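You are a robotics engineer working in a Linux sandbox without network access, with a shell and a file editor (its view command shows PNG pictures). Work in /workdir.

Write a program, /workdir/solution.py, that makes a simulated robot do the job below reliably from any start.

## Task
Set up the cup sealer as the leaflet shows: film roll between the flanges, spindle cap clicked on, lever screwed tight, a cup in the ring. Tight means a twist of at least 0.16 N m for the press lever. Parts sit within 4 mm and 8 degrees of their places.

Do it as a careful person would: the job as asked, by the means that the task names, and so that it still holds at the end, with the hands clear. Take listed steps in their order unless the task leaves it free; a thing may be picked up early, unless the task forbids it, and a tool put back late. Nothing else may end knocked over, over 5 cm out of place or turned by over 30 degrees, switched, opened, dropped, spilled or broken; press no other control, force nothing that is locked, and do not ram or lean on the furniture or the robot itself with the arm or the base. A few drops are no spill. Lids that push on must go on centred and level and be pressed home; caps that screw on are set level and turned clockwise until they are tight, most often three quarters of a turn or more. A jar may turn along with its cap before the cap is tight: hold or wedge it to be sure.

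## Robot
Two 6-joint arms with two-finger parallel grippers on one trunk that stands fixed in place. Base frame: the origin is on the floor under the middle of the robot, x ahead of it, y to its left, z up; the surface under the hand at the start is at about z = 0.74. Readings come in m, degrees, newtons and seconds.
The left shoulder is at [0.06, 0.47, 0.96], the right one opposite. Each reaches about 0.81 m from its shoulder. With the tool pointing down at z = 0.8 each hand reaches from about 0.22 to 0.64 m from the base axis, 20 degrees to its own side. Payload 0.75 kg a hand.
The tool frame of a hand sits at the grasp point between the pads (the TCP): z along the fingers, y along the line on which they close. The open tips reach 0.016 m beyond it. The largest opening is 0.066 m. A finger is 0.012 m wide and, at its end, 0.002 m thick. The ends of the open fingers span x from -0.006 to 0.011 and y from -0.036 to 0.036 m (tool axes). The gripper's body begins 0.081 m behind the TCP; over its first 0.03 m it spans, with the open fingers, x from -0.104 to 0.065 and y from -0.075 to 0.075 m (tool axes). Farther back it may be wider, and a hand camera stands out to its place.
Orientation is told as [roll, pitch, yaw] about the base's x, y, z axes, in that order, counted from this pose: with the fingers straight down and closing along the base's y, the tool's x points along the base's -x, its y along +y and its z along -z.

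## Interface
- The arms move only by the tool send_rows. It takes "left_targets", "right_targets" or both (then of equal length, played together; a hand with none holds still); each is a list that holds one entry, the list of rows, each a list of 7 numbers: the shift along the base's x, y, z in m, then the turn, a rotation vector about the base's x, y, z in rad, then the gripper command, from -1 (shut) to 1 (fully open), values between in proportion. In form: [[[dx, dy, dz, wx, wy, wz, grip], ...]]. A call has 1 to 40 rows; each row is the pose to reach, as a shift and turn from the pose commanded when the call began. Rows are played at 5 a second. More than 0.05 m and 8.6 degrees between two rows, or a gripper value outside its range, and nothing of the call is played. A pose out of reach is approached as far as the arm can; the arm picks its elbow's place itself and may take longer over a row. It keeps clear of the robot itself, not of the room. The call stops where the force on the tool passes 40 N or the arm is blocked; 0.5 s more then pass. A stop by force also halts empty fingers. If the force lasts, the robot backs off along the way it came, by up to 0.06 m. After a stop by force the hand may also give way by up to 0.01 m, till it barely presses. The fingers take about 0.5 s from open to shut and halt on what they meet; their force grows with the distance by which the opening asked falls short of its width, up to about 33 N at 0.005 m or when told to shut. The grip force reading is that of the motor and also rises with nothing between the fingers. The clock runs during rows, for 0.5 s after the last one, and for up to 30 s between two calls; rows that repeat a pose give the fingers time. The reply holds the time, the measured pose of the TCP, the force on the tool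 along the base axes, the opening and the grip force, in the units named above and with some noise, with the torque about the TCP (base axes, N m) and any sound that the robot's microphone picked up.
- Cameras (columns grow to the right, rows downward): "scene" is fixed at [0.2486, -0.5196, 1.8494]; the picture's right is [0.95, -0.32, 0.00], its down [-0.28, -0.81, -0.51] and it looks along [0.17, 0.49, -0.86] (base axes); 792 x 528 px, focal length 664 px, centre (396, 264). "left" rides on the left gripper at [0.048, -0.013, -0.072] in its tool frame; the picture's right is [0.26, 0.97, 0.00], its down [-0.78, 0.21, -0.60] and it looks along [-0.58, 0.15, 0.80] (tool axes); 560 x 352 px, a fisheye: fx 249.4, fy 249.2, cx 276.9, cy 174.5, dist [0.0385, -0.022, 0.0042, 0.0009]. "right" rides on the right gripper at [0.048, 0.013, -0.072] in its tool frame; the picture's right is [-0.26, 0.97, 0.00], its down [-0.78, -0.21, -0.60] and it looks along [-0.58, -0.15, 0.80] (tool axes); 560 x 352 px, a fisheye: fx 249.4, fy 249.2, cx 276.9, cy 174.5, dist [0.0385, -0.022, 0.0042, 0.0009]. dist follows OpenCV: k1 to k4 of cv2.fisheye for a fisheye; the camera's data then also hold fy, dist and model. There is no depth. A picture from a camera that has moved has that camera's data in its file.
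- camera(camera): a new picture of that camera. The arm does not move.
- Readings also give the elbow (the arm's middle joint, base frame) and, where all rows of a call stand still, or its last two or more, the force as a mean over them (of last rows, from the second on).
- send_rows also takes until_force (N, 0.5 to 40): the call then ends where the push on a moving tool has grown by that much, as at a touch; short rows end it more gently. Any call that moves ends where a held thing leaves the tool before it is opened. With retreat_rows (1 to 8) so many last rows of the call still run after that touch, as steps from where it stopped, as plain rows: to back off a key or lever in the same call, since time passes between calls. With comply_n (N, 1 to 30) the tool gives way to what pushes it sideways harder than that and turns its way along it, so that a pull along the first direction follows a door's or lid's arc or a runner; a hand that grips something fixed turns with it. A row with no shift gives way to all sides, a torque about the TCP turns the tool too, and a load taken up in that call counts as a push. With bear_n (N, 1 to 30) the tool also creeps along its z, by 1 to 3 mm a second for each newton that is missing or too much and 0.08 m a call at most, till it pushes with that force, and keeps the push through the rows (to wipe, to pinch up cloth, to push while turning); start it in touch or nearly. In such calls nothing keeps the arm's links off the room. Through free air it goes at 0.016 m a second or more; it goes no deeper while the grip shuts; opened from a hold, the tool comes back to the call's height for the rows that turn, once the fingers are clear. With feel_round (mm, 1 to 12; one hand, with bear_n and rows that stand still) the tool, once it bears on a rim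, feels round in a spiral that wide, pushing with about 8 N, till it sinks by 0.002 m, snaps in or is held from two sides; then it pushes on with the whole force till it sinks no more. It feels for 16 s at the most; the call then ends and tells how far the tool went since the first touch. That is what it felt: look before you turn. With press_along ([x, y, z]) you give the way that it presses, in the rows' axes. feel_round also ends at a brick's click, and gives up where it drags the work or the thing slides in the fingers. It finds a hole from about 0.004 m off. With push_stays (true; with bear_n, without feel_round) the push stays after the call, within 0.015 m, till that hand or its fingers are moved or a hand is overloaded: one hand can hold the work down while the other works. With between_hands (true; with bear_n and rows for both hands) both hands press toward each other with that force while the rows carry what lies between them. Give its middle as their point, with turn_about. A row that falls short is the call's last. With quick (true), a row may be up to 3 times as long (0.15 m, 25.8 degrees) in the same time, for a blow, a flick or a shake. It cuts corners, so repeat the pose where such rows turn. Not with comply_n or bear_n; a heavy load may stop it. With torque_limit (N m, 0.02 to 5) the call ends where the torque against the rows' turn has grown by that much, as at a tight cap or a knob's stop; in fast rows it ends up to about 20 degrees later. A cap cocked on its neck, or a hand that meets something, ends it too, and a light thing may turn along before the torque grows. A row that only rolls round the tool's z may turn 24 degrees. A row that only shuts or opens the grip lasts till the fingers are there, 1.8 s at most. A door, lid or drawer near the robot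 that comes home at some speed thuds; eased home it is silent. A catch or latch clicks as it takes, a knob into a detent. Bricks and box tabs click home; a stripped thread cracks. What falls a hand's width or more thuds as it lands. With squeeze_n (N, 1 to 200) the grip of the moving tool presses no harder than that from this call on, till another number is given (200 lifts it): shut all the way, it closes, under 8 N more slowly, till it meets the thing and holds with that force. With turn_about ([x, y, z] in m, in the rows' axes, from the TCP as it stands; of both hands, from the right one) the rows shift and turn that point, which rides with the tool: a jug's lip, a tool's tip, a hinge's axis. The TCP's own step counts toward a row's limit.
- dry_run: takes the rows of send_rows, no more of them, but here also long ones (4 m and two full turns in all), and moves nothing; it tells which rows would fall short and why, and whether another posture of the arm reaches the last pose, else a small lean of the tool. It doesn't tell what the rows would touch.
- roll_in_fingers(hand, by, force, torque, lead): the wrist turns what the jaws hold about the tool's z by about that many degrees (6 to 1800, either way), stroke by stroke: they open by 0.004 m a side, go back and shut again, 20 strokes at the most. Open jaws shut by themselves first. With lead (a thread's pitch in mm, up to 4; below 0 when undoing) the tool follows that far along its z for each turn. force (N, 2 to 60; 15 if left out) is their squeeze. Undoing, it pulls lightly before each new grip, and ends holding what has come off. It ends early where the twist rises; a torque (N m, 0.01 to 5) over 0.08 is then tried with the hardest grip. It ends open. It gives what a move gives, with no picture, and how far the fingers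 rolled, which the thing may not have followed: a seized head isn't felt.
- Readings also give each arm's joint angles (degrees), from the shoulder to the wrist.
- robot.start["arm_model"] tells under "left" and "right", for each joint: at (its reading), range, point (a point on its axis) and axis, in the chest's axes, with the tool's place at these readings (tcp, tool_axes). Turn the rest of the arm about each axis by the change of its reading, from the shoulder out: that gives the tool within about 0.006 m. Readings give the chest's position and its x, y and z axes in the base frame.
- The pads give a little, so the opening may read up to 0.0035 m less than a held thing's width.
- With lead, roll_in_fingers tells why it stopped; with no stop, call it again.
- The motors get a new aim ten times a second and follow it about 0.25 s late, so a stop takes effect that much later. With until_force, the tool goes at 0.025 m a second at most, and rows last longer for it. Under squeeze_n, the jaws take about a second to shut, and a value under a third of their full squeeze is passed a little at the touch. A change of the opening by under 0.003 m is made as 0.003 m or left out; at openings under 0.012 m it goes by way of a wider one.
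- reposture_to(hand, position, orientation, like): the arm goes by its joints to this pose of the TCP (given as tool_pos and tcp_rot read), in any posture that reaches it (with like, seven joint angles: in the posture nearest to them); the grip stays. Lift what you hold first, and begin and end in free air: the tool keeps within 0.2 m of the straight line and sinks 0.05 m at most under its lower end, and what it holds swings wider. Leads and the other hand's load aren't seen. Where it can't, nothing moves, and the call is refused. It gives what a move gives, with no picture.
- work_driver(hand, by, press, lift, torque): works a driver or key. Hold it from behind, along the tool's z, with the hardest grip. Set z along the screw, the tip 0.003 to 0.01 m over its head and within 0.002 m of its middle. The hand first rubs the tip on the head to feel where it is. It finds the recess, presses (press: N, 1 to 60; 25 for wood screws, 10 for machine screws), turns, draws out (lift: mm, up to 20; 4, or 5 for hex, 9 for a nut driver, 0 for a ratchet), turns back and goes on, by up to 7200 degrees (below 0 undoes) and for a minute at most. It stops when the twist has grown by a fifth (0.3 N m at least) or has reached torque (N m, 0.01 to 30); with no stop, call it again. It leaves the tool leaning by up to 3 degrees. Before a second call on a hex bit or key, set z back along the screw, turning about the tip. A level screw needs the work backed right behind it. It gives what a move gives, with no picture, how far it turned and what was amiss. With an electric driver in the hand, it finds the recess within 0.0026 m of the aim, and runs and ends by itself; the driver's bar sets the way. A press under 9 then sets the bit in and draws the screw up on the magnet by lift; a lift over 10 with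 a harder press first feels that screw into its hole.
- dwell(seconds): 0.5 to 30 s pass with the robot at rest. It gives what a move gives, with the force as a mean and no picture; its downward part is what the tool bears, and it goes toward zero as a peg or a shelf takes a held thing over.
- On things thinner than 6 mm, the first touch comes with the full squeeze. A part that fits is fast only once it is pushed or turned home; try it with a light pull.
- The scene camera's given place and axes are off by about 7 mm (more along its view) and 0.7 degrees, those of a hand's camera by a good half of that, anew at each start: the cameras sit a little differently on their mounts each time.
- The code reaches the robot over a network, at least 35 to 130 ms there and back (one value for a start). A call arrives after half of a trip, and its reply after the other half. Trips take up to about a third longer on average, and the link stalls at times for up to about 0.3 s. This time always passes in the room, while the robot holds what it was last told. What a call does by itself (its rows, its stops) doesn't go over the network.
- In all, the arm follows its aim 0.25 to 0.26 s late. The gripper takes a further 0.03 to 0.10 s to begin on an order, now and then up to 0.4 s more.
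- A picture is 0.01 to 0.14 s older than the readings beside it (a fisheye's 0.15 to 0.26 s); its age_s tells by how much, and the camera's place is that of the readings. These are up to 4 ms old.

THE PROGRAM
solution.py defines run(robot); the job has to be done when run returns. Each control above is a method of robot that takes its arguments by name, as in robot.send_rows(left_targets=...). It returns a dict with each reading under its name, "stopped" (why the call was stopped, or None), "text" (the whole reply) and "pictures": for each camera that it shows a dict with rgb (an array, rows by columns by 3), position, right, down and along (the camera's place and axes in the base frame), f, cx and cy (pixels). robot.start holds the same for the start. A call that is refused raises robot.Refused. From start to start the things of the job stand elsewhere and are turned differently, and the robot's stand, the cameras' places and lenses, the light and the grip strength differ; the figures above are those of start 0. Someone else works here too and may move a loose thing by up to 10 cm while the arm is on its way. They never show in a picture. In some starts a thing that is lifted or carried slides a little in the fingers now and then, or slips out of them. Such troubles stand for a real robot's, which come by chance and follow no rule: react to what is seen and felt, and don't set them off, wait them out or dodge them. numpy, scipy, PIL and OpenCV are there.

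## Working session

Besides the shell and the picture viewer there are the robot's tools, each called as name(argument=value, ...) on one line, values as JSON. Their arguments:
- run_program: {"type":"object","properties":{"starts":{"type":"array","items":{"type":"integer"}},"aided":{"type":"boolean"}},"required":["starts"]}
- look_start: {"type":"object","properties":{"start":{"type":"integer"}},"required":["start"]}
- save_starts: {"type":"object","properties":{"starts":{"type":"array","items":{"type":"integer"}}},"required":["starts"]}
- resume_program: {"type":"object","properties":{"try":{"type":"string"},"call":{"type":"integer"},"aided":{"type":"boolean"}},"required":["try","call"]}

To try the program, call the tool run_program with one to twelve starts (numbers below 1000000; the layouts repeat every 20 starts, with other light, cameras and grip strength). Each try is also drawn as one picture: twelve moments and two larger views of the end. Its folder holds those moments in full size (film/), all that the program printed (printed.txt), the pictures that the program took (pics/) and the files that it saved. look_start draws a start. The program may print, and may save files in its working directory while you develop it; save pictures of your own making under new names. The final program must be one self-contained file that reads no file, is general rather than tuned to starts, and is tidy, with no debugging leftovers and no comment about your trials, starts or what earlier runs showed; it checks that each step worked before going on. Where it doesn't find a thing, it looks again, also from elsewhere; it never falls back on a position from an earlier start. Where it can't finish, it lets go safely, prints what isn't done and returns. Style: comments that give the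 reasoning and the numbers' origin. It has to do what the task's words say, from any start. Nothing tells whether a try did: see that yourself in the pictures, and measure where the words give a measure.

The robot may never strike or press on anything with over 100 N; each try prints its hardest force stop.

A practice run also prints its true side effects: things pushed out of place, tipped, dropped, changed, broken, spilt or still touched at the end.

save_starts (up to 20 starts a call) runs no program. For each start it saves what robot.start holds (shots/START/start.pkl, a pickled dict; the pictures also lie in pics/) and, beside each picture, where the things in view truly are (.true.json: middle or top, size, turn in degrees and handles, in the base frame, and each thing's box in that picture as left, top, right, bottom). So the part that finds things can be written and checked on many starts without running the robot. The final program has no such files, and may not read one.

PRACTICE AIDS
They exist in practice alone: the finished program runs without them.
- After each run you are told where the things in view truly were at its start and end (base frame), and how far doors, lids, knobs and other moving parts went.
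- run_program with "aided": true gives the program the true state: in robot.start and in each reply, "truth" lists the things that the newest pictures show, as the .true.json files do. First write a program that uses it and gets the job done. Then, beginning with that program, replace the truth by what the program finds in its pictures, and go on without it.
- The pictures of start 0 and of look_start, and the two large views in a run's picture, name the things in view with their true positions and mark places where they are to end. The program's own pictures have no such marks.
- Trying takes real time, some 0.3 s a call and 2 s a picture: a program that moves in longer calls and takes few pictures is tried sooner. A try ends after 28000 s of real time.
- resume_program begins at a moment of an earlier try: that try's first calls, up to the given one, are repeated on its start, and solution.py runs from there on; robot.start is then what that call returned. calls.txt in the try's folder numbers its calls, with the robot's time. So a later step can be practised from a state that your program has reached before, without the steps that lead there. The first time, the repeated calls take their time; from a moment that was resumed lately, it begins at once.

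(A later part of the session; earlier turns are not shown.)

```bash
cd /workdir && ls && wc -l src/*.py && cat build.sh && cat src/drops.py && cat src/dbg.py
```

```text
__pycache__
ba0.py
build.sh
chk.py
data.py
dev.py
finger_fit.py
fm.py
kin.py
lg.sh
modelfit.py
mont.py
off.py
partfit.py
pics
plantest.py
prof.py
runs
sealer_fit.py
sealer_fit2.py
shots
sm.sh
solution.py
src
start0
t.py
t2.py
t3.py
tmp
why.py
   103 src/a_geom.py
   161 src/b_shape.py
    86 src/base0.py
   274 src/c_view.py
    82 src/d_arm.py
   155 src/dbg.py
    28 src/drops.py
   146 src/e_models.py
    23 src/exp1.py
    62 src/exp2.py
    33 src/exp3.py
    31 src/exp4.py
    62 src/exp5.py
    42 src/exp6.py
    46 src/exp7.py
    20 src/exp8.py
   111 src/f_room.py
    76 src/g_calibration.py
   305 src/h_hand.py
    11 src/head.py
    40 src/i_scene.py
   217 src/j_parts.py
   131 src/k_kit.py
   215 src/l_plan.py
   189 src/m_bench.py
   454 src/n_job.py
     9 src/try1.py
  3112 total
#!/bin/bash
# build.sh [extra files]: solution.py = modules + extras
cd /workdir; cat src/head.py src/[a-z]_*.py "$@" > solution.py; python3 -m py_compile solution.py

# ---- dev: drop every part once, at a random moment of its carry
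VICTIMS=None; ATTEMPTS=4
class Drop: left={}; lots=None
_follow=Hand.follow
def follow(h,path,push=None,ease=True):
    p=h.held
    if p is not None and push is None and Drop.left.get(p.name,-1)>=0:
        if Drop.left[p.name]<len(path):
            k=Drop.left.pop(p.name); _follow(h,path[:k+1],None,False)
            say('DROP',p.name,p.middle*1000); h.set_grip(min(OPEN,h.opening+.02),4); h.set_grip(0.0,4)
            if not h.holds(): raise Stopped('injected drop')
            return _follow(h,path[k:],push,ease)
        Drop.left[p.name]-=len(path)
    return _follow(h,path,push,ease)
Hand.follow=follow
def run(robot):
    b=fresh(robot); lots=np.random.default_rng(int(abs(robot.start['left_tool_pos'][0]*1e4)+abs(robot.start['right_tool_pos'][1]*1e8)))
    skip=()
    for p in b.parts:
        if p.name in skip: continue
        if VICTIMS is None or p.name in VICTIMS: Drop.left[p.name]=int(lots.integers(6,75))
        try: b.install(p); print('done:',p.name)
        except Trouble as t:
            print('FAILED',t); b.clear_away()
            if p in b.parts[:4]: skip=[q.name for q in b.parts[:4]]
            if p.name=='ring': skip=['cup']
    b.clear_away()

# ---- development hooks
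import pickle, traceback, time, resource
WALL={}; T0=time.time()
def usage(): return 'wall %.0f cpu %.0f rss %.0f MB '%(time.time()-T0,time.process_time(),resource.getrusage(0).ru_maxrss/1024)+' '.join('%s %.0f'%kv for kv in WALL.items())
from PIL import Image, ImageDraw
np.set_printoptions(precision=1, suppress=True, linewidth=200)
class DBG:
    c=0
    def skip(): DBG.c+=1; return DBG.c%3!=1
    n=0; robot=None; t=0; bench=None; log=open('log.txt','w')
def say(*a): print('%6.1f'%DBG.t,*a,file=DBG.log,flush=True)
def dump(fit,label):
    ims=[]
    for o,sure in fit.found:
        v=o.view; im=cv2.resize(v.rgb,None,fx=1.5,fy=1.5,interpolation=cv2.INTER_CUBIC).copy()
        for p,s in zip(o.pixels,sure):
            q=(p+.5)*1.5-.5; cv2.circle(im,(int(q[0]*16),int(q[1]*16)),11,(0,255,0) if s>.5 else (255,0,255),-1,cv2.LINE_AA,4)
        f=getattr(v,'fit',None)
        if f is not None and f is not fit:
            for o2,sure2 in f.found:
                for p in o2.pixels:
                    q=(p+.5)*1.5-.5; cv2.circle(im,(int(q[0]*16),int(q[1]*16)),8,(0,200,255),-1,cv2.LINE_AA,4)
        ims.append(im[::-1,::-1])
    if ims:
        DBG.n+=1; I=Image.fromarray(np.concatenate(ims,axis=1)); ImageDraw.Draw(I).text((3,3),'%d %s'%(DBG.n,label),fill=(255,255,0)); I.save('f%03d.jpg'%DBG.n,quality=88)
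    return DBG.n
_track=track; DBG.on=False
def track(views,shape,*a,**k):
    f=_track(views,shape,*a,**k)
    if DBG.on and shape is not SEALER:
        import sys
        fr=sys._getframe(1); fr=fr.f_back if fr.f_code.co_name.startswith('<') else fr; who=fr.f_code.co_name+'<'+fr.f_back.f_code.co_name
        if 'find' not in who and 'adopt' not in who and not (who.startswith('check_hold') and k.get('x',1) and DBG.skip()): say('  fit f%03d'%dump(f,who),who,'share %.2f agree %.2f (%s) z'%(f.share,f.agreement,' '.join('%.2f/%.0f'%(a/max(b,1),b) for a,b in zip(f.supports,f.sizes))),f.x,'sealer',' '.join('-' if getattr(v,'fit',None) is None else '%.2f/%.0f'%(v.fit.share,v.fit.support) for v in views))
    return f
_note=Hand.note
def note(self,r):
    _note(self,r); DBG.t=r['time']
    extra=[l for l in r['text'].split('\n') if l and not l.startswith(('time','left','right','chest','stops so far'))]
    if extra and DBG.on and self.side=='left': say('  TEXT',' | '.join(extra)[:300])
Hand.note=note
def wrapm(cls,name,after):
    f=getattr(cls,name)
    def g(self,*a,**k):
        r=f(self,*a,**k)
        if DBG.on: after(self,r,*a,**k)
        return r
    setattr(cls,name,g)
def err(h,T): return (h.tool[:3,3]-T[:3,3])*1000
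wrapm(Hand,'line',lambda h,r,T,*a,**k: say('  line',h.side[0],'err',err(h,T),'F',h.force,'q',(h.q/DEG).round()))
wrapm(Hand,'settle',lambda h,r,T,*a,**k: say('  settle %.1f'%(r*1000),err(h,T)))
wrapm(Hand,'wiggle',lambda h,r,T,p,w,rad,F: say('  wiggle',rad,F,err(h,T),'F',h.force))
wrapm(Hand,'travel',lambda h,r,q,*a,**k: say('  travel',h.side[0],(q/DEG).round(),'err',(h.q-q)/DEG))
wrapm(Hand,'set_grip',lambda h,r,*a,**k: say('  grip %.1f force %.1f'%(h.opening*1000,h.reply[h.side+'_finger_force'])))
wrapm(Guide,'enter',lambda g,r: say(' enter',r,'depth %.1f'%((g.seat.mouth-g.short)*1000)))
wrapm(Guide,'slide',lambda g,r,end,*a: say(' slide to %.1f: short %.1f'%(end*1000,g.short*1000)))
_cg=choose_grip
def choose_grip(hands,part,seat):
    r=_cg(hands,part,seat)
    if r[1] and __import__('sys')._getframe(1).f_code.co_name=='pick': say('choose',part.name,'%.2f'%r[0],r[1].side,part.grips.index(r[2]),'p',r[3][:3,3]*1000,'z',r[3][:3,2])
    return r
_cho=choose_handover
def choose_handover(giver,seat):
    r=_cho(giver,seat)
    if r[2]: say('handover',giver.held.name,'%.2f'%r[0],'from',giver.side,'at',r[1][:3,3]*1000,r[1][:3,2],'family',giver.held.grips.index(r[2]),'p',r[3][:3,3]*1000,'z',r[3][:3,2])
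    return r
_cs=choose_slide
def choose_slide(hands,part,short):
    r=_cs(hands,part,short)
    if r[2]: say('slide',part.name,'%.2f'%r[0],'to %.0f'%(r[1]*1000),r[2].side,part.grips.index(r[3]),'p',r[4][:3,3]*1000,'z',r[4][:3,2])
    return r

class Counter:
    def __init__(s,r,n=0): s.r=r; s.n=n; s.start=r.start; s.Refused=r.Refused
    def __getattr__(s,k):
        f=getattr(s.r,k)
        def g(**a):
            s.n+=1; t=time.time(); r=f(**a); WALL[k]=WALL.get(k,0)+time.time()-t; return r
        return g
def snap(b,name):
    H={h.side:dict(mount=h.mount,wood=h.wood,command=h.command,grip=h.grip,held=h.held and h.held.name,fr=vars(h.friction),reply={k:v for k,v in h.reply.items() if k!='pictures'}) for h in b.hands}
    st=dict(n=b.robot.n,cal=vars(b.calibration),H=H,parts={p.name:(p.pose,p.in_hand) for p in b.parts+[b.block]},more={p.name:(p.origin,p.fastened) for p in b.parts},things={k:(vars(s),T) for k,(s,T) in b.room.things.items()})
    pickle.dump(st,open('%s.pkl'%name.replace(' ','_'),'wb')); say('SNAP',name,'call',b.robot.n,usage())
def restore(robot,path):
    import glob
    st=pickle.load(open(glob.glob('/workdir/runs/'+path+'.pkl')[0],'rb'))
    b=Job.__new__(Job); b.robot=Counter(robot,st['n']); b.robot.start=st['H']['left']['reply']; b.room=Room(); b.calibration=Calibration(0,0,0); vars(b.calibration).update(st['cal'])
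    b.parts,b.block=make_parts(),make_block(); P={p.name:p for p in b.parts+[b.block]}
    for k,(pose_,ih) in st['parts'].items(): P[k].pose,P[k].in_hand=pose_,ih
    for k,(o,f) in st.get('more',{}).items(): P[k].origin,P[k].fastened=o,f
    for k,(v,T) in st['things'].items():
        s=Shape.__new__(Shape); vars(s).update(v); b.room.things[k]=({'sealer':SEALER,'leaflet':LEAFLET,'furniture':FURNITURE}.get(k) or (P[k].shape if k in P else s),T)
    b.hands=[Hand(b.robot,side,b.room,b.calibration) for side in ('right','left')]
    for h,o in (b.hands,b.hands[::-1]):
        d=st['H'][h.side]; h.other=o; h.mount,h.wood,h.command,h.grip=d['mount'],d['wood'],d['command'],d['grip']; h.held=P.get(d['held']); vars(h.friction).update(d['fr']); h.announce()
    DBG.on=True; b.P=P; b.whim=0
    return b
def fresh(robot):
    b=Job(Counter(robot)); b.survey(); DBG.on=True; snap(b,'survey'); b.P={p.name:p for p in b.parts}; return b
wrapm(Poke,'__init__',lambda k,r,h,part,short: say('poke',part.name,h.side,'merit %.2f rating %.2f short %.0f end %.0f'%(k.merit,k.rating,short*1000,k.end*1000),k.path[0][:3,2],k.path[-1][:3,2]))

wrapm(Job,'measure',lambda b,r,h,p,*a: say('MEASURE',p.name,'short %.1f aside %.1f tilt %.1f'%tuple(np.array(b.miss(p))/(MM,MM,DEG))))
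wrapm(Hand,'torque',lambda h,r,c: say('  torque %.2f'%r))
wrapm(Guide,'catch_thread',lambda g,r: say(' thread caught',r,'short %.1f'%(g.short*1000)))
_cst=choose_stroke
def choose_stroke(hands,part):
    r=_cst(hands,part); say('stroke %.0f'%(r[0]/DEG),r[1].side,'p',r[2][:3,3]*1000,'z',r[2][:3,2]); return r
_print=print
def print(*a,**k):
    if "file" in k: _print(*a,**k)
    if 'file' not in k: say('PRINT',*a, '|', '<'.join(f.name for f in traceback.extract_tb(__import__('sys').exc_info()[2])[::-1]))
_install=Job.install
def install(b,p):
    DBG.on=True; snap(b,p.name); say('=====',p.name); _install(b,p)
Job.install=install
_init=Bench.__init__
Bench.__init__=lambda b,robot: _init(b,robot if isinstance(robot,Counter) else Counter(robot))
def rest_from(b,names):
    try:
        for n in names: b.install(b.P[n])
        snap(b,'end')
    except Trouble as t: print('FAILED',t)
    b.clear_away()

wrapm(Room,'route',lambda room,r,side,a,b,balls,m: m<0.024 and say('  ROUTE margin',m,r and len(r)))
wrapm(Guide,'tuck',lambda g,r,s: say(' tuck',err(g.hand,g.tool(s))))

_ch=Job.check_hold
def check_hold(b,hand,views):
    if len(views)>1:
        DBG.k=getattr(DBG,'k',0)+1
        vs=[dict(vars(v),source=None,maps={},colours=None,usable=np.packbits(v.usable),rgb=cv2.imencode('.png',v.rgb)[1],blockers={k:(vars(s),T) for k,(s,T) in v.blockers.items()},fit=None,
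                 move=hand.tool@inv(b.calibration.tool(hand.side,v.read[hand.side]))) for v in views]
    before=hand.held.in_hand; r=_ch(b,hand,views)
    d=hand.held.in_hand@inv(before); say('  HOLD',r,'turn',rot_vector(d[:3,:3])/DEG,'shift',d[:3,3]*1000)
    if len(views)>1: pickle.dump(dict(views=vs,tool=hand.tool,before=before,after=hand.held.in_hand,name=hand.held.name),open('hold%02d.pkl'%DBG.k,'wb'))
    return r
Job.check_hold=check_hold

for _n in ('find_near','find_anywhere','find_in_seat','find_on_sealer'):
    wrapm(Bench,_n,lambda b,r,p,_n=_n: say('FIND',_n,p.name,r,*((p.middle*1000,p.pose[:3,2]*100) if r else ())))
_adopt=Bench.adopt
def adopt(b,part,views,places):
    seen=[]; f0=part.fit; part.fit=lambda *a: (seen.append(f0(*a)),seen[-1])[1]
    r=_adopt(b,part,views,places); del part.fit
    if seen:
        f=max(seen,key=lambda f:f.agreement*(f.support>30)); say('  adopt f%03d'%dump(f,'adopt'),len(seen),'best agree %.2f share %.2f colour %.2f support %.0f'%(f.agreement,f.share,f.colour,f.support),apply(f.pose,part.centre)*1000)
    return r
Bench.adopt=adopt
_find=Finder.find
def find(s,part,others,fallen):
    f=_find(s,part,others,fallen)
    if fallen and f: say('  finder f%03d'%dump(f,'finder'),'share %.2f colour %.2f score %.2f'%(f.share,f.colour,f.score))
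    return f
Finder.find=find
```

```bash
cd /workdir && cat src/n_job.py
```

```text
# ---------------------------------------------------------------- picking, placing and fastening

NEAR_ENOUGH = 2.5 * MM  # of the 4 mm that the task allows; the pictures measure to about 1.5 mm
TIGHT = 0.16  # N m
ATTEMPTS = 8  # for each part


class Job(Bench):
    """The steps that bring a part from the table into its seat."""

    # -- picking

    def take(self, hand, part, grips, in_part, views):
        """Grip a part that has just been seen in these views."""
        back = shift((0, 0, -STAND_OFF))
        hand.grip = grips.opening
        self.use(hand).travel(hand.posture(part.pose @ in_part @ back))
        views = views + [hand.look()]
        tool = self.close_fit(hand, part, views) @ in_part
        hand.line(tool @ shift((0, 0, -0.025)))
        hand.settle(tool @ shift((0, 0, -0.025)), along=tool[:3, 2], tolerance=1.5 * MM, tries=2)
        tool = self.close_fit(hand, part, views + [hand.look()]) @ in_part  # it may have been moved meanwhile
        hand.line(tool, 0.03)
        hand.settle(tool, tolerance=1.5 * MM, tries=2)
        hand.set_grip(0.0, 6)
        hand.grips = grips
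        if not hand.at_width():
            raise Trouble("the fingers closed to %.0f mm on the %s" % (hand.opening / MM, part.name))
        hand.held, hand.other.held, part.in_hand = part, None, inv(in_part)
        part.in_hand[[0, 2], 3] += apply(inv(hand.tool), tool[:3, 3])[[0, 2]]

    def let_go(self, hand):
        """Open the fingers if they are shut on something, and draw them back."""
        if hand.grip == 0 and hand.opening > 0.7 * MM:
            hand.set_grip(0.0)  # what is still pressed would spring away
            hand.set_grip(min(hand.opening + 0.013, OPEN), 4)
        hand.held = None
        hand.line(hand.tool @ shift((0, 0, -STAND_OFF)), 0.05)

    def check_hold(self, hand, views):
        """Find how the held part sits in the fingers. The pictures are true to the sealer, so what the hand's own
        readings err by is taken up here too."""
        part, tool, carried = hand.held, hand.tool, []
        if not hand.holds():
            raise Trouble("the %s has slipped out of the fingers" % part.name)
        for view in views:
            # The hand may have moved since a picture was taken; the picture moves with it.
            move = tool @ inv(self.calibration.tool(hand.side, view.read[hand.side]))
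            carried.append(copy.copy(view))
            carried[-1].pose = move @ view.pose
            carried[-1].blockers = {name: (shape, move @ T) for name, (shape, T) in view.blockers.items()}
        # Flat pads leave it free to slide along them and to turn about the line on which they close.
        fits = [track(carried, part.shape, tool, np.diag([1.5 * DEG, 3 * DEG * slip, 1.5 * DEG, 2.5 * MM * slip, 1.2 * MM, 2.5 * MM * slip]),
                      part.in_hand, (part.name,)) for slip in (1, 2, 4)]
        fit = fits[np.argmax([fit.agreement - doubt for fit, doubt in zip(fits, (0, 0.04, 0.07))])]
        if fit.agreement < 0.45 or fit.support < 15:
            return False
        part.in_hand = inv(tool) @ fit.pose
        hand.announce()
        return True

    def watch(self, hand, target):
        """Have the idle hand look at the held part from two sides, and then make way."""
        views = [hand.look()]
        for _ in range(2):
            views += self.side_view(hand.other, hand.held, [unit(target - v.pose[:3, 3]) for v in views[1:]], target)
        self.use(hand)
        if not self.check_hold(hand, views):
            raise Trouble("the %s is not in the fingers as it was" % hand.held.name)

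    def pick(self, part, seat):
        rating, hand, grips, in_part = choose_grip(self.hands, part, seat)
        if rating > HOPELESS:
            views = self.side_view(self.use(hand), part, [(part.pose @ in_part @ hand.mount)[:3, 2]]) or [hand.look()]
            self.close_fit(hand, part, views)
            rating, hand, grips, in_part = choose_grip([hand], part, seat)
        if rating < HOPELESS:
            raise Trouble("neither hand can get hold of the %s" % part.name)
        self.take(hand, part, grips, in_part, views)
        part.origin = part.pose
        hand.friction.doubt(0.2 * DEG)
        hand.line(shift(EZ * LIFT) @ hand.tool, 0.04)
        self.check_hold(hand, [hand.look()])
        return hand

    def hand_over(self, giver, seat):
        part, taker = giver.held, giver.other
        rating, tool, grips, in_part = choose_handover(giver, seat)
        if rating < HOPELESS:
            raise Trouble("held like this, the %s can't be handed over" % part.name)
        self.use(giver).travel(giver.posture(tool))
        views = self.side_view(taker, part, [(part.pose @ in_part @ taker.mount)[:3, 2]])
        self.check_hold(giver, [giver.look()] + views)
        self.take(taker, part, grips, in_part, views)
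        self.let_go(giver)
        self.check_hold(taker, [taker.look()])
        return taker

    # -- placing

    def put(self, hand, seat):
        """Put the held part in the mouth of a seat; gives the guide along which it goes on."""
        part = hand.held
        for passes in range(4):
            ratings = rate_placing(hand, part, seat, spun(part, inv(part.in_hand)[None]), hand.grips)[..., 0]
            variant, k = best_index(ratings)
            if ratings[variant, k] > TIGHTEST:
                break
            if passes == 3:
                raise Trouble("held like this, the %s can't be put in" % part.name)
            hand = self.hand_over(hand, seat)
        guide = Guide(hand, seat, spun(part, np.eye(4)[None])[k, 0], variant)
        self.use(hand).travel(hand.posture(shift(self.calibration.sealer()[:3, :3] @ seat.aside) @ guide.tool(seat.mouth + RUN_UP)))
        for attempt in range(3):
            self.watch(hand, apply(part.pose, seat.nose))
            if seat.aside.any():
                hand.line(guide.tool(seat.mouth + RUN_UP), 0.04)
            hand.line(guide.tool(seat.mouth + 0.006), 0.03)
            hand.settle(guide.tool(seat.mouth + 0.006), guide.nose, along=guide.way, tries=4)
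            if seat.railed:
                return guide.tuck(0.0)
            if guide.enter() and (not seat.turn or guide.catch_thread()):
                return guide
            hand.line(guide.tool(seat.mouth + RUN_UP), 0.03)
        raise Trouble("the %s doesn't go in" % part.name)

    def set_down(self, hand, seat):
        guide = self.put(hand, seat)
        guide.slide(0.0, 1.0)
        self.let_go(guide.hand)
        self.record(guide.part, guide.part.pose, True)

    def turn_round(self, part):
        """Set a part down again, turned so that a grip serves for putting it in, if one grip can bring that about."""
        trial, places, back = copy.copy(part), [], inv(self.calibration.sealer())
        for lie in part.falls + part.lies * (part.rest is None):
            found = []
            for x, y, yaw in grid((-0.04, 0, 0.04, 0.08), (-0.04, 0, 0.04), part.spins(lie, 30)):
                trial.pose = on_table(*(part.middle[:2] + (x, y)), yaw) @ lie
                points = apply(trial.pose, part.shape.balls[:, :3]) + 0.02 * EZ
                if self.room.distance(np.r_[points, points - 0.012 * EZ], (part.name, "furniture"), -1).min() > 0.015:
                    found.append((back @ trial.pose, min(1.0, choose_grip(self.hands, trial, part.entry)[0]) - 2 * math.hypot(x, y)))
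            places += sorted((place for place in found if place[1] > 0), key=lambda place: -place[1])[:12]
        seat = Seat(places[0][0], -EZ, 0, others=places[1:]) if places else None
        if seat and choose_grip(self.hands, part, seat)[0] > ASTRAY:
            self.set_down(self.pick(part, seat), seat)

    def bring(self, part):
        """Take a part from the table and leave it in its seat, or safely on the way into it."""
        hand = self.holder(part)
        if hand is None:
            if choose_grip(self.hands, part, part.entry)[0] < (ASTRAY if part.is_round else 0.3):
                self.turn_round(part)
            hand = self.pick(part, part.entry)
        guide = self.put(hand, part.entry)
        if part.fastening != "thread":
            if part.entry is not part.seat:
                guide = Guide(guide.hand, part.seat, np.eye(4))
            guide.slide(guide.furthest())
        if not self.on_its_way(part):
            raise Trouble("the %s sticks before it is safe to let go" % part.name)
        self.let_go(guide.hand)

    # -- bringing it home

    def miss(self, part):
        """How far a part is short of its seat, how far aside of the way into it, and by what angle it is tilted."""
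        sealer = self.calibration.sealer()
        place, way = sealer @ part.seat.place, sealer[:3, :3] @ part.seat.way
        miss = apply(place, part.centre) - part.middle
        tilt = math.acos(min(1.0, abs(place[:3, 2] @ part.pose[:3, 2]))) if part.is_round else apart(place, part.pose)[1]
        return miss @ way, norm(miss - way * (miss @ way)), tilt

    def on_its_way(self, part):
        """Whether a part is so far into its seat that it stays there when let go."""
        short, aside, tilt = self.miss(part)
        limit = max(part.seat.safe + 0.006, 0 if self.holder(part) else part.seat.mouth - 0.006)
        return -0.012 < short < limit and aside < 0.012 and tilt < 15 * DEG

    def measure(self, hand, part, doubt=1.0):
        """Fit a part that is on its way in the hand's present picture and one from aside; gives these views."""
        views = [hand.look()]
        for _ in range(3):
            views += self.side_view(hand, part, [unit(part.middle - view.pose[:3, 3]) for view in views])
            fit = part.fit(views, part.pose, *np.array([3 * MM, 3 * DEG, 3 * MM, 3 * DEG]) * doubt)
            if fit.believable:
                self.record(part, fit.pose)
                return views
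            doubt = 2.5
        raise Trouble("the %s isn't seen where it was put" % part.name)

    def poke(self, part, short, views):
        """Push a part on with a fingertip."""
        poke = max((Poke(hand, part, short) for hand in self.hands), key=lambda poke: poke.merit)
        if poke.merit < -1:
            raise Trouble("neither hand can push the %s further" % part.name)
        hand, planned = self.use(poke.hand), part.pose
        hand.set_grip(part.spread)
        before, back = shift(-Poke.GAP * poke.way), shift((0, 0, -STAND_OFF))
        hand.travel(hand.posture(before @ poke.path[0] @ back))
        change = shift(apply(self.close_fit(hand, part, views + [hand.look()]), part.centre) - apply(planned, part.centre))
        path = [change @ T for T in poke.path]
        hand.line(before @ path[0], 0.04)
        hand.settle(before @ path[0], tolerance=1.5 * MM, tries=2)
        hand.trace([before @ path[0]] + [between(a, b, share) for a, b in zip([before @ path[0]] + path, path) for share in (0.5, 1)], poke.way)
        if poke.end == 0:
            press_home(hand, part, path[-1], poke.way, (14, 18, 22, 26, 30, 34))
        self.record(part, shift((short - poke.end) * poke.way) @ part.pose)
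        hand.set_grip(part.spread)
        hand.trace([before @ T for T in path[::-1]])
        hand.line(before @ path[0] @ back, 0.04)
        return hand

    def slide_on(self, part, short, views):
        """Take a part further by a new grip."""
        rating, end, hand, grips, in_part = choose_slide(self.hands, part, short)
        if rating < -1:
            raise Trouble("neither hand can take the %s further" % part.name)
        self.take(hand, part, grips, in_part, views)
        guide = Guide(hand, part.seat, spin_of(part, inv(self.calibration.sealer() @ part.seat.place) @ part.pose))
        (guide.tuck(guide.short) if part.entry.railed else guide).slide(end)
        self.let_go(hand)
        return hand

    def screw(self, part, short, views):
        """Turn the lever in by strokes from the side, as no hand reaches it from above.

        Once it is home the pads slip on its handle at 0.2 to 0.4 N m, which is tight and strips nothing. The twist is what
        the motors give at the end of a stroke beyond what they give for the same stroke with open fingers."""
        angle, hand, in_part = choose_stroke(self.hands, part)
        grips = part.grips[0]
        self.take(hand, part, grips, in_part, views)
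        start, centre = hand.tool, part.middle
        hand.held = None  # the boss bears it

        def stroke(opening, share=1.0):
            hand.set_grip(opening)
            if opening == 0 and abs(hand.opening - grips.width) > 0.004:
                raise Trouble("the fingers have missed the %s" % part.name)
            hand.swing(start, centre, (0, share * angle), np.zeros(3), ease=False)
            torque = hand.torque(centre)
            hand.set_grip(grips.width + 0.013, 2)
            hand.swing(start, centre, (share * angle, 0))
            return torque

        try:
            idle, twists = np.mean([stroke(grips.width + 0.013) for _ in range(4)]), []
            # Its pitch is 1.5 mm; three more turns allow for slip and for the doubt in `short`.
            while len(twists) * angle < 2 * math.pi * (short / (1.5 * MM) + 3) and not part.fastened:
                # The pads catch on the handle's ribs by turns, so hard strokes are ended at different places.
                hard = max(twists[-2:], default=0) > 0.6 * TIGHT
                twists.append(stroke(0.0, 1 - 0.12 * hard * (len(twists) % 4)) - idle)
                part.fastened = sum(twist > TIGHT + 0.05 for twist in twists[-8:]) >= 3  # a reading scatters by 0.03 N m
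        finally:
            self.let_go(hand)
        self.record(part, self.calibration.sealer() @ part.seat.short_by(0))
        return hand

    def finish(self, part):
        """Bring home a part that is on its way, until the pictures show it there."""
        hand = next((hand for hand in self.hands if not hand.parked()), self.nearest(part))
        for _ in range(6):
            views = self.measure(hand, part)
            short, aside, tilt = self.miss(part)
            part.fastened |= part.fastening == "click" and any(one.clicked for one in self.hands)
            if not self.on_its_way(part):
                raise Trouble("the %s has not stayed in its place" % part.name)
            # With one side on a rail, the pan is 4 mm up and tilted by 5 degrees; a push would take it over the stop.
            askew = aside > 3.3 * MM and tilt > 3 * DEG or short < -3.5 * MM
            crooked = askew if part.entry.railed else aside > 0.005 or tilt > 8 * DEG
            if short < NEAR_ENOUGH and not crooked and (part.fastened or not part.fastening):
                return
            step = self.screw if part.fastening == "thread" else self.poke if len(part.buttons) and not crooked else self.slide_on
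            part.fastened &= part.fastening != "thread"
            hand = step(part, max(short, MM), views)
        raise Trouble("the %s doesn't come home" % part.name)

    # -- after a trouble

    def free_hands(self, put_back):
        """Let go of what is lost or safe. A part that is still carried is drawn clear and, if so told, put back."""
        for hand in self.hands:
            part = hand.held
            if not hand.holds():
                hand.held = None
                if self.room.gaps(hand.side, hand.q, hand.balls())[0] < 0.015:
                    self.let_go(hand)
            elif self.on_its_way(part) or part.origin is None or apart(part.origin, part.pose)[0] < 0.01:
                self.let_go(hand)
            else:
                short, aside, _ = self.miss(part)
                if aside < 0.015 and short < part.seat.mouth + RUN_UP:
                    way = self.calibration.sealer()[:3, :3] @ part.seat.way
                    hand.line(shift(way * (short - part.seat.mouth - RUN_UP)) @ hand.tool, 0.03)
                if put_back:
                    self.set_down(hand, Seat(inv(self.calibration.sealer()) @ part.origin, -EZ, 0))

    def locate(self, part):
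        """Find a part again that no hand holds, beginning where it was last."""
        ways = [self.find_anywhere, self.find_in_seat, self.find_on_sealer]
        if part.pose is not None:
            short, aside, _ = self.miss(part)
            in_seat = aside < 0.035 and short < part.seat.mouth + RUN_UP + 0.01
            over_sealer = (np.abs(apply(inv(self.calibration.sealer()), part.middle)[:2]) < (0.18, 0.1)).all()
            first = [self.find_in_seat] * bool(in_seat) + [self.find_on_sealer] * bool(over_sealer) + [self.find_near]
            ways = first + [way for way in ways if way not in first]
            if not in_seat:
                self.room.things.pop(part.name, None)
        if not any(way(part) for way in ways):
            raise Trouble("the %s can't be found" % part.name)

    def install(self, part):
        for hand in self.hands:
            hand.clicked = False
        for attempt in range(ATTEMPTS):
            self.whim = min(0.3 * attempt, 0.6)
            try:
                if attempt:
                    self.free_hands(put_back=attempt % 3 == 0)
                if (attempt or part.pose is None) and not self.holder(part):
                    self.locate(part)
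                if not self.on_its_way(part):
                    self.bring(part)
                return self.finish(part)
            except Trouble as trouble:
                print("%s: %s" % (part.name, trouble))
        raise Trouble("giving up on the %s" % part.name)

    def clear_away(self):
        """Leave nothing in the fingers and both hands well clear."""
        for _ in range(3):
            try:
                self.free_hands(put_back=True)
                for hand in self.hands:
                    self.use(hand)
                return
            except Trouble as trouble:
                print("clearing away: %s" % trouble)


def press_home(hand, part, tool, way, forces):
    """Press a part that has arrived lightly or, if it clicks, with one force after the other until that is heard."""
    if part.fastening != "click":
        return hand.trace([shift(2 * MM * way) @ tool] * 4, 2.5 * way)
    for force in forces:
        if hand.clicked or (hand.tool[:3, 3] - tool[:3, 3]) @ way > 0.005:  # beyond its seat, the fingers are slipping
            break
        hand.press(tool, way, force)


class Guide:
    """The line along which a held part goes into its seat, as tool poses."""

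    def __init__(self, hand, seat, spin, variant=0):
        self.hand, self.part, self.seat, self.spin, self.variant = hand, hand.held, seat, spin, variant

    def tool(self, short):
        return self.hand.calibration.sealer() @ self.seat.short_by(short, self.variant) @ self.spin @ inv(self.part.in_hand)

    @property
    def way(self):
        return self.hand.calibration.sealer()[:3, :3] @ self.seat.way

    @property
    def nose(self):
        return apply(self.part.in_hand, self.seat.nose)

    @property
    def short(self):
        return (apply(self.tool(0), self.nose) - apply(self.hand.tool, self.nose)) @ self.way

    def enter(self):
        """Go into the mouth. The arm is soft, so a miss only presses lightly; then the part is wiggled in."""
        hand, mouth = self.hand, self.seat.mouth
        depth = min(mouth, 0.01)
        hand.line(self.tool(mouth - depth), 0.015, push=np.zeros(3))
        for radius in (2 * MM, 4 * MM, 6 * MM, None):
            if mouth == 0 or self.short < mouth - 0.55 * depth:
                return True
            if radius:
                hand.wiggle(self.tool(mouth - 0.6 * depth), self.nose, self.way, radius, 2.0)
        return False

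    def tuck(self, short):
        """Lower a part between rails that leave it only 1.5 mm a side: one side goes down well inside its rail and is
        pushed against it, and then the other side follows."""
        hand, level = self.hand, self.tool(short)
        origin, across = (level @ self.part.in_hand)[:3, 3], (level @ self.part.in_hand)[:3, 1]
        across = across * (-1 if self.part.pose[2, 1] > 0 else 1)  # toward the side that is lower already

        def at(aside, roll):
            return shift(aside * across + 0.05 * math.sin(roll) * EZ) @ turned(level, roll * np.cross(EZ, across), origin)

        hand.line(at(-4 * MM, 7 * DEG), 0.02)
        hand.settle(at(-4 * MM, 7 * DEG), apply(inv(level), origin), tries=2)
        hand.line(at(3.5 * MM, 7 * DEG), 0.01, at(-4 * MM, 7 * DEG), across)
        hand.line(at(3.5 * MM, 0), 0.015, at(3.5 * MM, 7 * DEG), across)
        return self

    def furthest(self):
        """How near to its seat the hand can bring the part in comfort."""
        safe = min(self.seat.safe, self.short)
        for end in np.arange(0, safe, 0.006):
            places = np.array([self.tool(d) for d in np.linspace(safe, end, 4)]) @ self.part.in_hand
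            if rate_moving(self.hand, self.part, places, inv(self.part.in_hand)[None], self.hand.grips.width)[0] > 0.5:
                return end
        return max(safe, 0.0)

    def unwedged(self, short):
        """The tool pose, shifted within the seat's play. The arm is some 25 times as stiff along its reach as across it,
        so a part that sticks is pressed to one side ever harder and wedges. On the other side, sticking frees it."""
        T = self.tool(short)
        J = jacobian(self.hand.side, self.hand.posture(T), apply(T, self.nose))[3:]
        force = np.linalg.solve(J / STIFFNESS @ J.T, self.way)
        aside = force / (force @ self.way) - self.way
        return shift(-self.seat.play * aside / max(1.0, norm(aside))) @ T

    def slide(self, end, force=3.0):
        """Go on to `end` short of the seat; right into the seat it is pressed with some force."""
        hand, clicks = self.hand, self.seat is self.part.seat and self.part.fastening == "click"
        for attempt in range(3):
            try:
                if attempt:
                    hand.wiggle(self.unwedged(max(end, self.short - 0.005)), self.nose, self.way, 2 * MM, attempt * force)
                hand.line(self.unwedged(end), 0.04 / (1 + attempt), self.unwedged(self.short), self.way * (force if end == 0 else 0.5))
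            except Stopped:
                if attempt or not hand.holds():
                    raise
            if self.short < end + (6 if clicks else 3) * MM:
                break
        if clicks and self.short < 6 * MM:
            press_home(hand, self.part, self.tool(0), self.way, (9, 13, 17))  # the pads slip at about 20 N

    def catch_thread(self):
        """Give a screw its first turn, and try with a light pull whether its thread has caught."""
        hand, start, centre, angle = self.hand, self.tool(self.short), self.part.middle, self.seat.turn * DEG
        hand.swing(start, centre, (0, angle), 2.0 * self.way)
        pressed = hand.tool
        hand.line(shift(-0.006 * self.way) @ pressed, 0.015, pressed, -0.5 * self.way)
        return (pressed[:3, 3] - hand.tool[:3, 3]) @ self.way < 0.003


def run(robot):
    job = Job(robot)
    left = list(job.parts)
    try:
        job.survey()
        while left:
            job.install(left[0])
            print("done: %s" % left.pop(0).name)
    except Trouble as trouble:
        print("%s; not done: %s" % (trouble, ", ".join(part.name for part in left)))
    job.clear_away()
```

run_program(starts=[1,3,6,9])

```text
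start 1: the program ran to its end; ended at 2276 s after 787 calls; force stops 0; side effects: sealer cup broken; sealer lever was dropped, not set down; sealer roll was dropped, not set down; picture: runs/039_start1/film.png
truly, at the start (base frame, m): orange flange middle [0.48, -0.182, 0.788], turned 108.0 degrees; orange flange middle [0.505, -0.261, 0.788], turned 108.0 degrees; film roll middle [0.322, -0.186, 0.776], turned -149.0 degrees; steel roller middle [0.652, 0.228, 0.766], turned 91.0 degrees; blue winder middle [0.543, 0.309, 0.766], turned 86.0 degrees; drip pan middle [0.309, 0.501, 0.756], turned -53.0 degrees; cup ring middle [0.308, 0.267, 0.75], turned -91.0 degrees; plastic cup middle [0.444, 0.193, 0.792], turned -102.0 degrees; spindle cap middle [0.352, -0.325, 0.768], turned -112.0 degrees; press lever middle [0.51, 0.543, 0.753], turned -70.0 degrees; roll rest middle [0.322, -0.186, 0.746], turned -59.0 degrees; cap rest middle [0.352, -0.325, 0.746], turned -112.0 degrees; flange rest middle [0.493, -0.222, 0.753], turned -72.0 degrees
truly, at the end (base frame, m): orange flange middle [0.565, 0.119, 1.054], turned -180.0 degrees; orange flange middle [0.565, -0.031, 1.054], turned 0.0 degrees; film roll middle [0.565, 0.044, 1.054], turned 180.0 degrees; steel roller middle [0.395, 0.049, 0.905], turned 0.0 degrees; blue winder middle [0.431, 0.042, 1.012], turned 0.0 degrees; drip pan middle [0.32, 0.051, 0.771], turned -90.0 degrees; cup ring middle [0.323, 0.05, 0.88], turned -27.0 degrees; plastic cup middle [0.239, 0.331, 0.768], turned -20.0 degrees; spindle cap middle [0.565, -0.056, 1.055], turned 0.0 degrees; press lever middle [0.478, 0.05, 1.09], turned -152.0 degrees; lever block middle [0.437, 0.452, 0.765],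 turned -92.0 degrees; cap rest middle [0.348, -0.322, 0.746], turned -114.0 degrees

start 3: the program ran to its end; ended at 2355 s after 851 calls; force stops 0; side effects: sealer guide on the floor; sealer winder was dropped, not set down; sealer guide was dropped, not set down; sealer ring was dropped, not set down; picture: runs/039_start3/film.png
truly, at the start (base frame, m): orange flange middle [0.555, -0.161, 0.788], turned 56.0 degrees; orange flange middle [0.509, -0.229, 0.788], turned 56.0 degrees; film roll middle [0.351, -0.153, 0.776], turned -169.0 degrees; steel roller middle [0.657, 0.29, 0.766], turned 34.0 degrees; blue winder middle [0.565, 0.346, 0.766], turned 90.0 degrees; drip pan middle [0.324, 0.476, 0.756], turned -67.0 degrees; cup ring middle [0.339, 0.298, 0.75], turned -99.0 degrees; plastic cup middle [0.48, 0.32, 0.792], turned -90.0 degrees; spindle cap middle [0.356, -0.337, 0.768], turned -70.0 degrees; press lever middle [0.476, 0.394, 0.753], turned -47.0 degrees; roll rest middle [0.351, -0.153, 0.746], turned -80.0 degrees
truly, at the end (base frame, m): orange flange middle [0.615, 0.169, 1.054], turned 180.0 degrees; orange flange middle [0.615, 0.018, 1.054], turned -1.0 degrees; film roll middle [0.615, 0.094, 1.054], turned 0.0 degrees; blue winder middle [0.48, 0.091, 1.012], turned -180.0 degrees; drip pan middle [0.37, 0.101, 0.771], turned -90.0 degrees; cup ring middle [0.371, 0.1, 0.88], turned 124.0 degrees; plastic cup middle [0.371, 0.1, 0.84], turned 46.0 degrees; press lever middle [0.528, 0.1, 1.09], turned -146.0 degrees; cap rest middle [0.357, -0.337, 0.746], turned -70.0 degrees; lever block middle [0.49, 0.48, 0.765], turned -90.0 degrees

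start 6: the program ran to its end; ended at 2182 s after 556 calls; force stops 0; side effects: sealer guide is still touched; picture: runs/039_start6/film.png
truly, at the start (base frame, m): orange flange middle [0.52, -0.135, 0.788], turned 106.0 degrees; orange flange middle [0.542, -0.215, 0.788], turned 106.0 degrees; film roll middle [0.383, -0.14, 0.776], turned 152.0 degrees; steel roller middle [0.724, 0.3, 0.766], turned 62.0 degrees; blue winder middle [0.618, 0.327, 0.766], turned 63.0 degrees; drip pan middle [0.348, 0.488, 0.756], turned 57.0 degrees; cup ring middle [0.331, 0.285, 0.75], turned -76.0 degrees; plastic cup middle [0.493, 0.313, 0.792], turned -91.0 degrees; spindle cap middle [0.445, -0.284, 0.768], turned -95.0 degrees; press lever middle [0.536, 0.584, 0.753], turned -174.0 degrees; roll rest middle [0.383, -0.14, 0.746], turned -119.0 degrees
truly, at the end (base frame, m): orange flange middle [0.615, 0.169, 1.054], turned -180.0 degrees; orange flange middle [0.615, 0.018, 1.054], turned -180.0 degrees; film roll middle [0.615, 0.093, 1.054], turned 0.0 degrees; steel roller middle [0.461, 0.298, 0.812], turned 89.0 degrees; blue winder middle [0.618, 0.327, 0.766], turned 63.0 degrees; drip pan middle [0.348, 0.488, 0.756], turned 57.0 degrees; cup ring middle [0.33, 0.285, 0.75], turned -76.0 degrees; plastic cup middle [0.459, 0.386, 0.778], turned -159.0 degrees; spindle cap middle [0.615, -0.006, 1.055], turned 0.0 degrees; press lever middle [0.536, 0.584, 0.753], turned -174.0 degrees; winder rest middle [0.62, 0.331, 0.75], turned -117.0 degrees; lever block middle [0.49, 0.48, 0.765], turned -90.0 degrees; roller rest middle [0.724, 0.3, 0.75], turned -99.0 degrees; roll rest middle [0.377, -0.135, 0.746], turned -121.0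 degrees

start 9: the program ran to its end; ended at 2113 s after 820 calls; force stops 0; side effects: sealer winder was dropped, not set down; sealer ring was dropped, not set down; sealer roll was dropped, not set down; sealer guide was dropped, not set down; picture: runs/039_start9/film.png
truly, at the start (base frame, m): orange flange middle [0.548, -0.15, 0.788], turned 100.0 degrees; orange flange middle [0.563, -0.231, 0.788], turned 100.0 degrees; film roll middle [0.382, -0.119, 0.776], turned -150.0 degrees; steel roller middle [0.733, 0.282, 0.766], turned 60.0 degrees; blue winder middle [0.612, 0.36, 0.766], turned 88.0 degrees; drip pan middle [0.356, 0.446, 0.756], turned 177.0 degrees; cup ring middle [0.355, 0.276, 0.75], turned -90.0 degrees; plastic cup middle [0.492, 0.347, 0.792], turned -116.0 degrees; spindle cap middle [0.496, -0.319, 0.768], turned -116.0 degrees; press lever middle [0.495, 0.51, 0.844], turned -101.0 degrees; roll rest middle [0.382, -0.119, 0.746], turned -61.0 degrees
truly, at the end (base frame, m): orange flange middle [0.615, 0.169, 1.054], turned -180.0 degrees; orange flange middle [0.615, 0.017, 1.054], turned -178.0 degrees; film roll middle [0.615, 0.094, 1.054], turned 0.0 degrees; steel roller middle [0.444, 0.1, 0.905], turned 0.0 degrees; blue winder middle [0.48, 0.09, 1.012], turned 0.0 degrees; drip pan middle [0.37, 0.1, 0.771], turned -90.0 degrees; cup ring middle [0.376, 0.093, 0.888], turned -77.0 degrees; plastic cup middle [0.508, 0.26, 0.792], turned -119.0 degrees; press lever middle [0.528, 0.1, 1.09], turned -102.0 degrees; lever block middle [0.495, 0.51, 0.765], turned -101.0 degrees
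```

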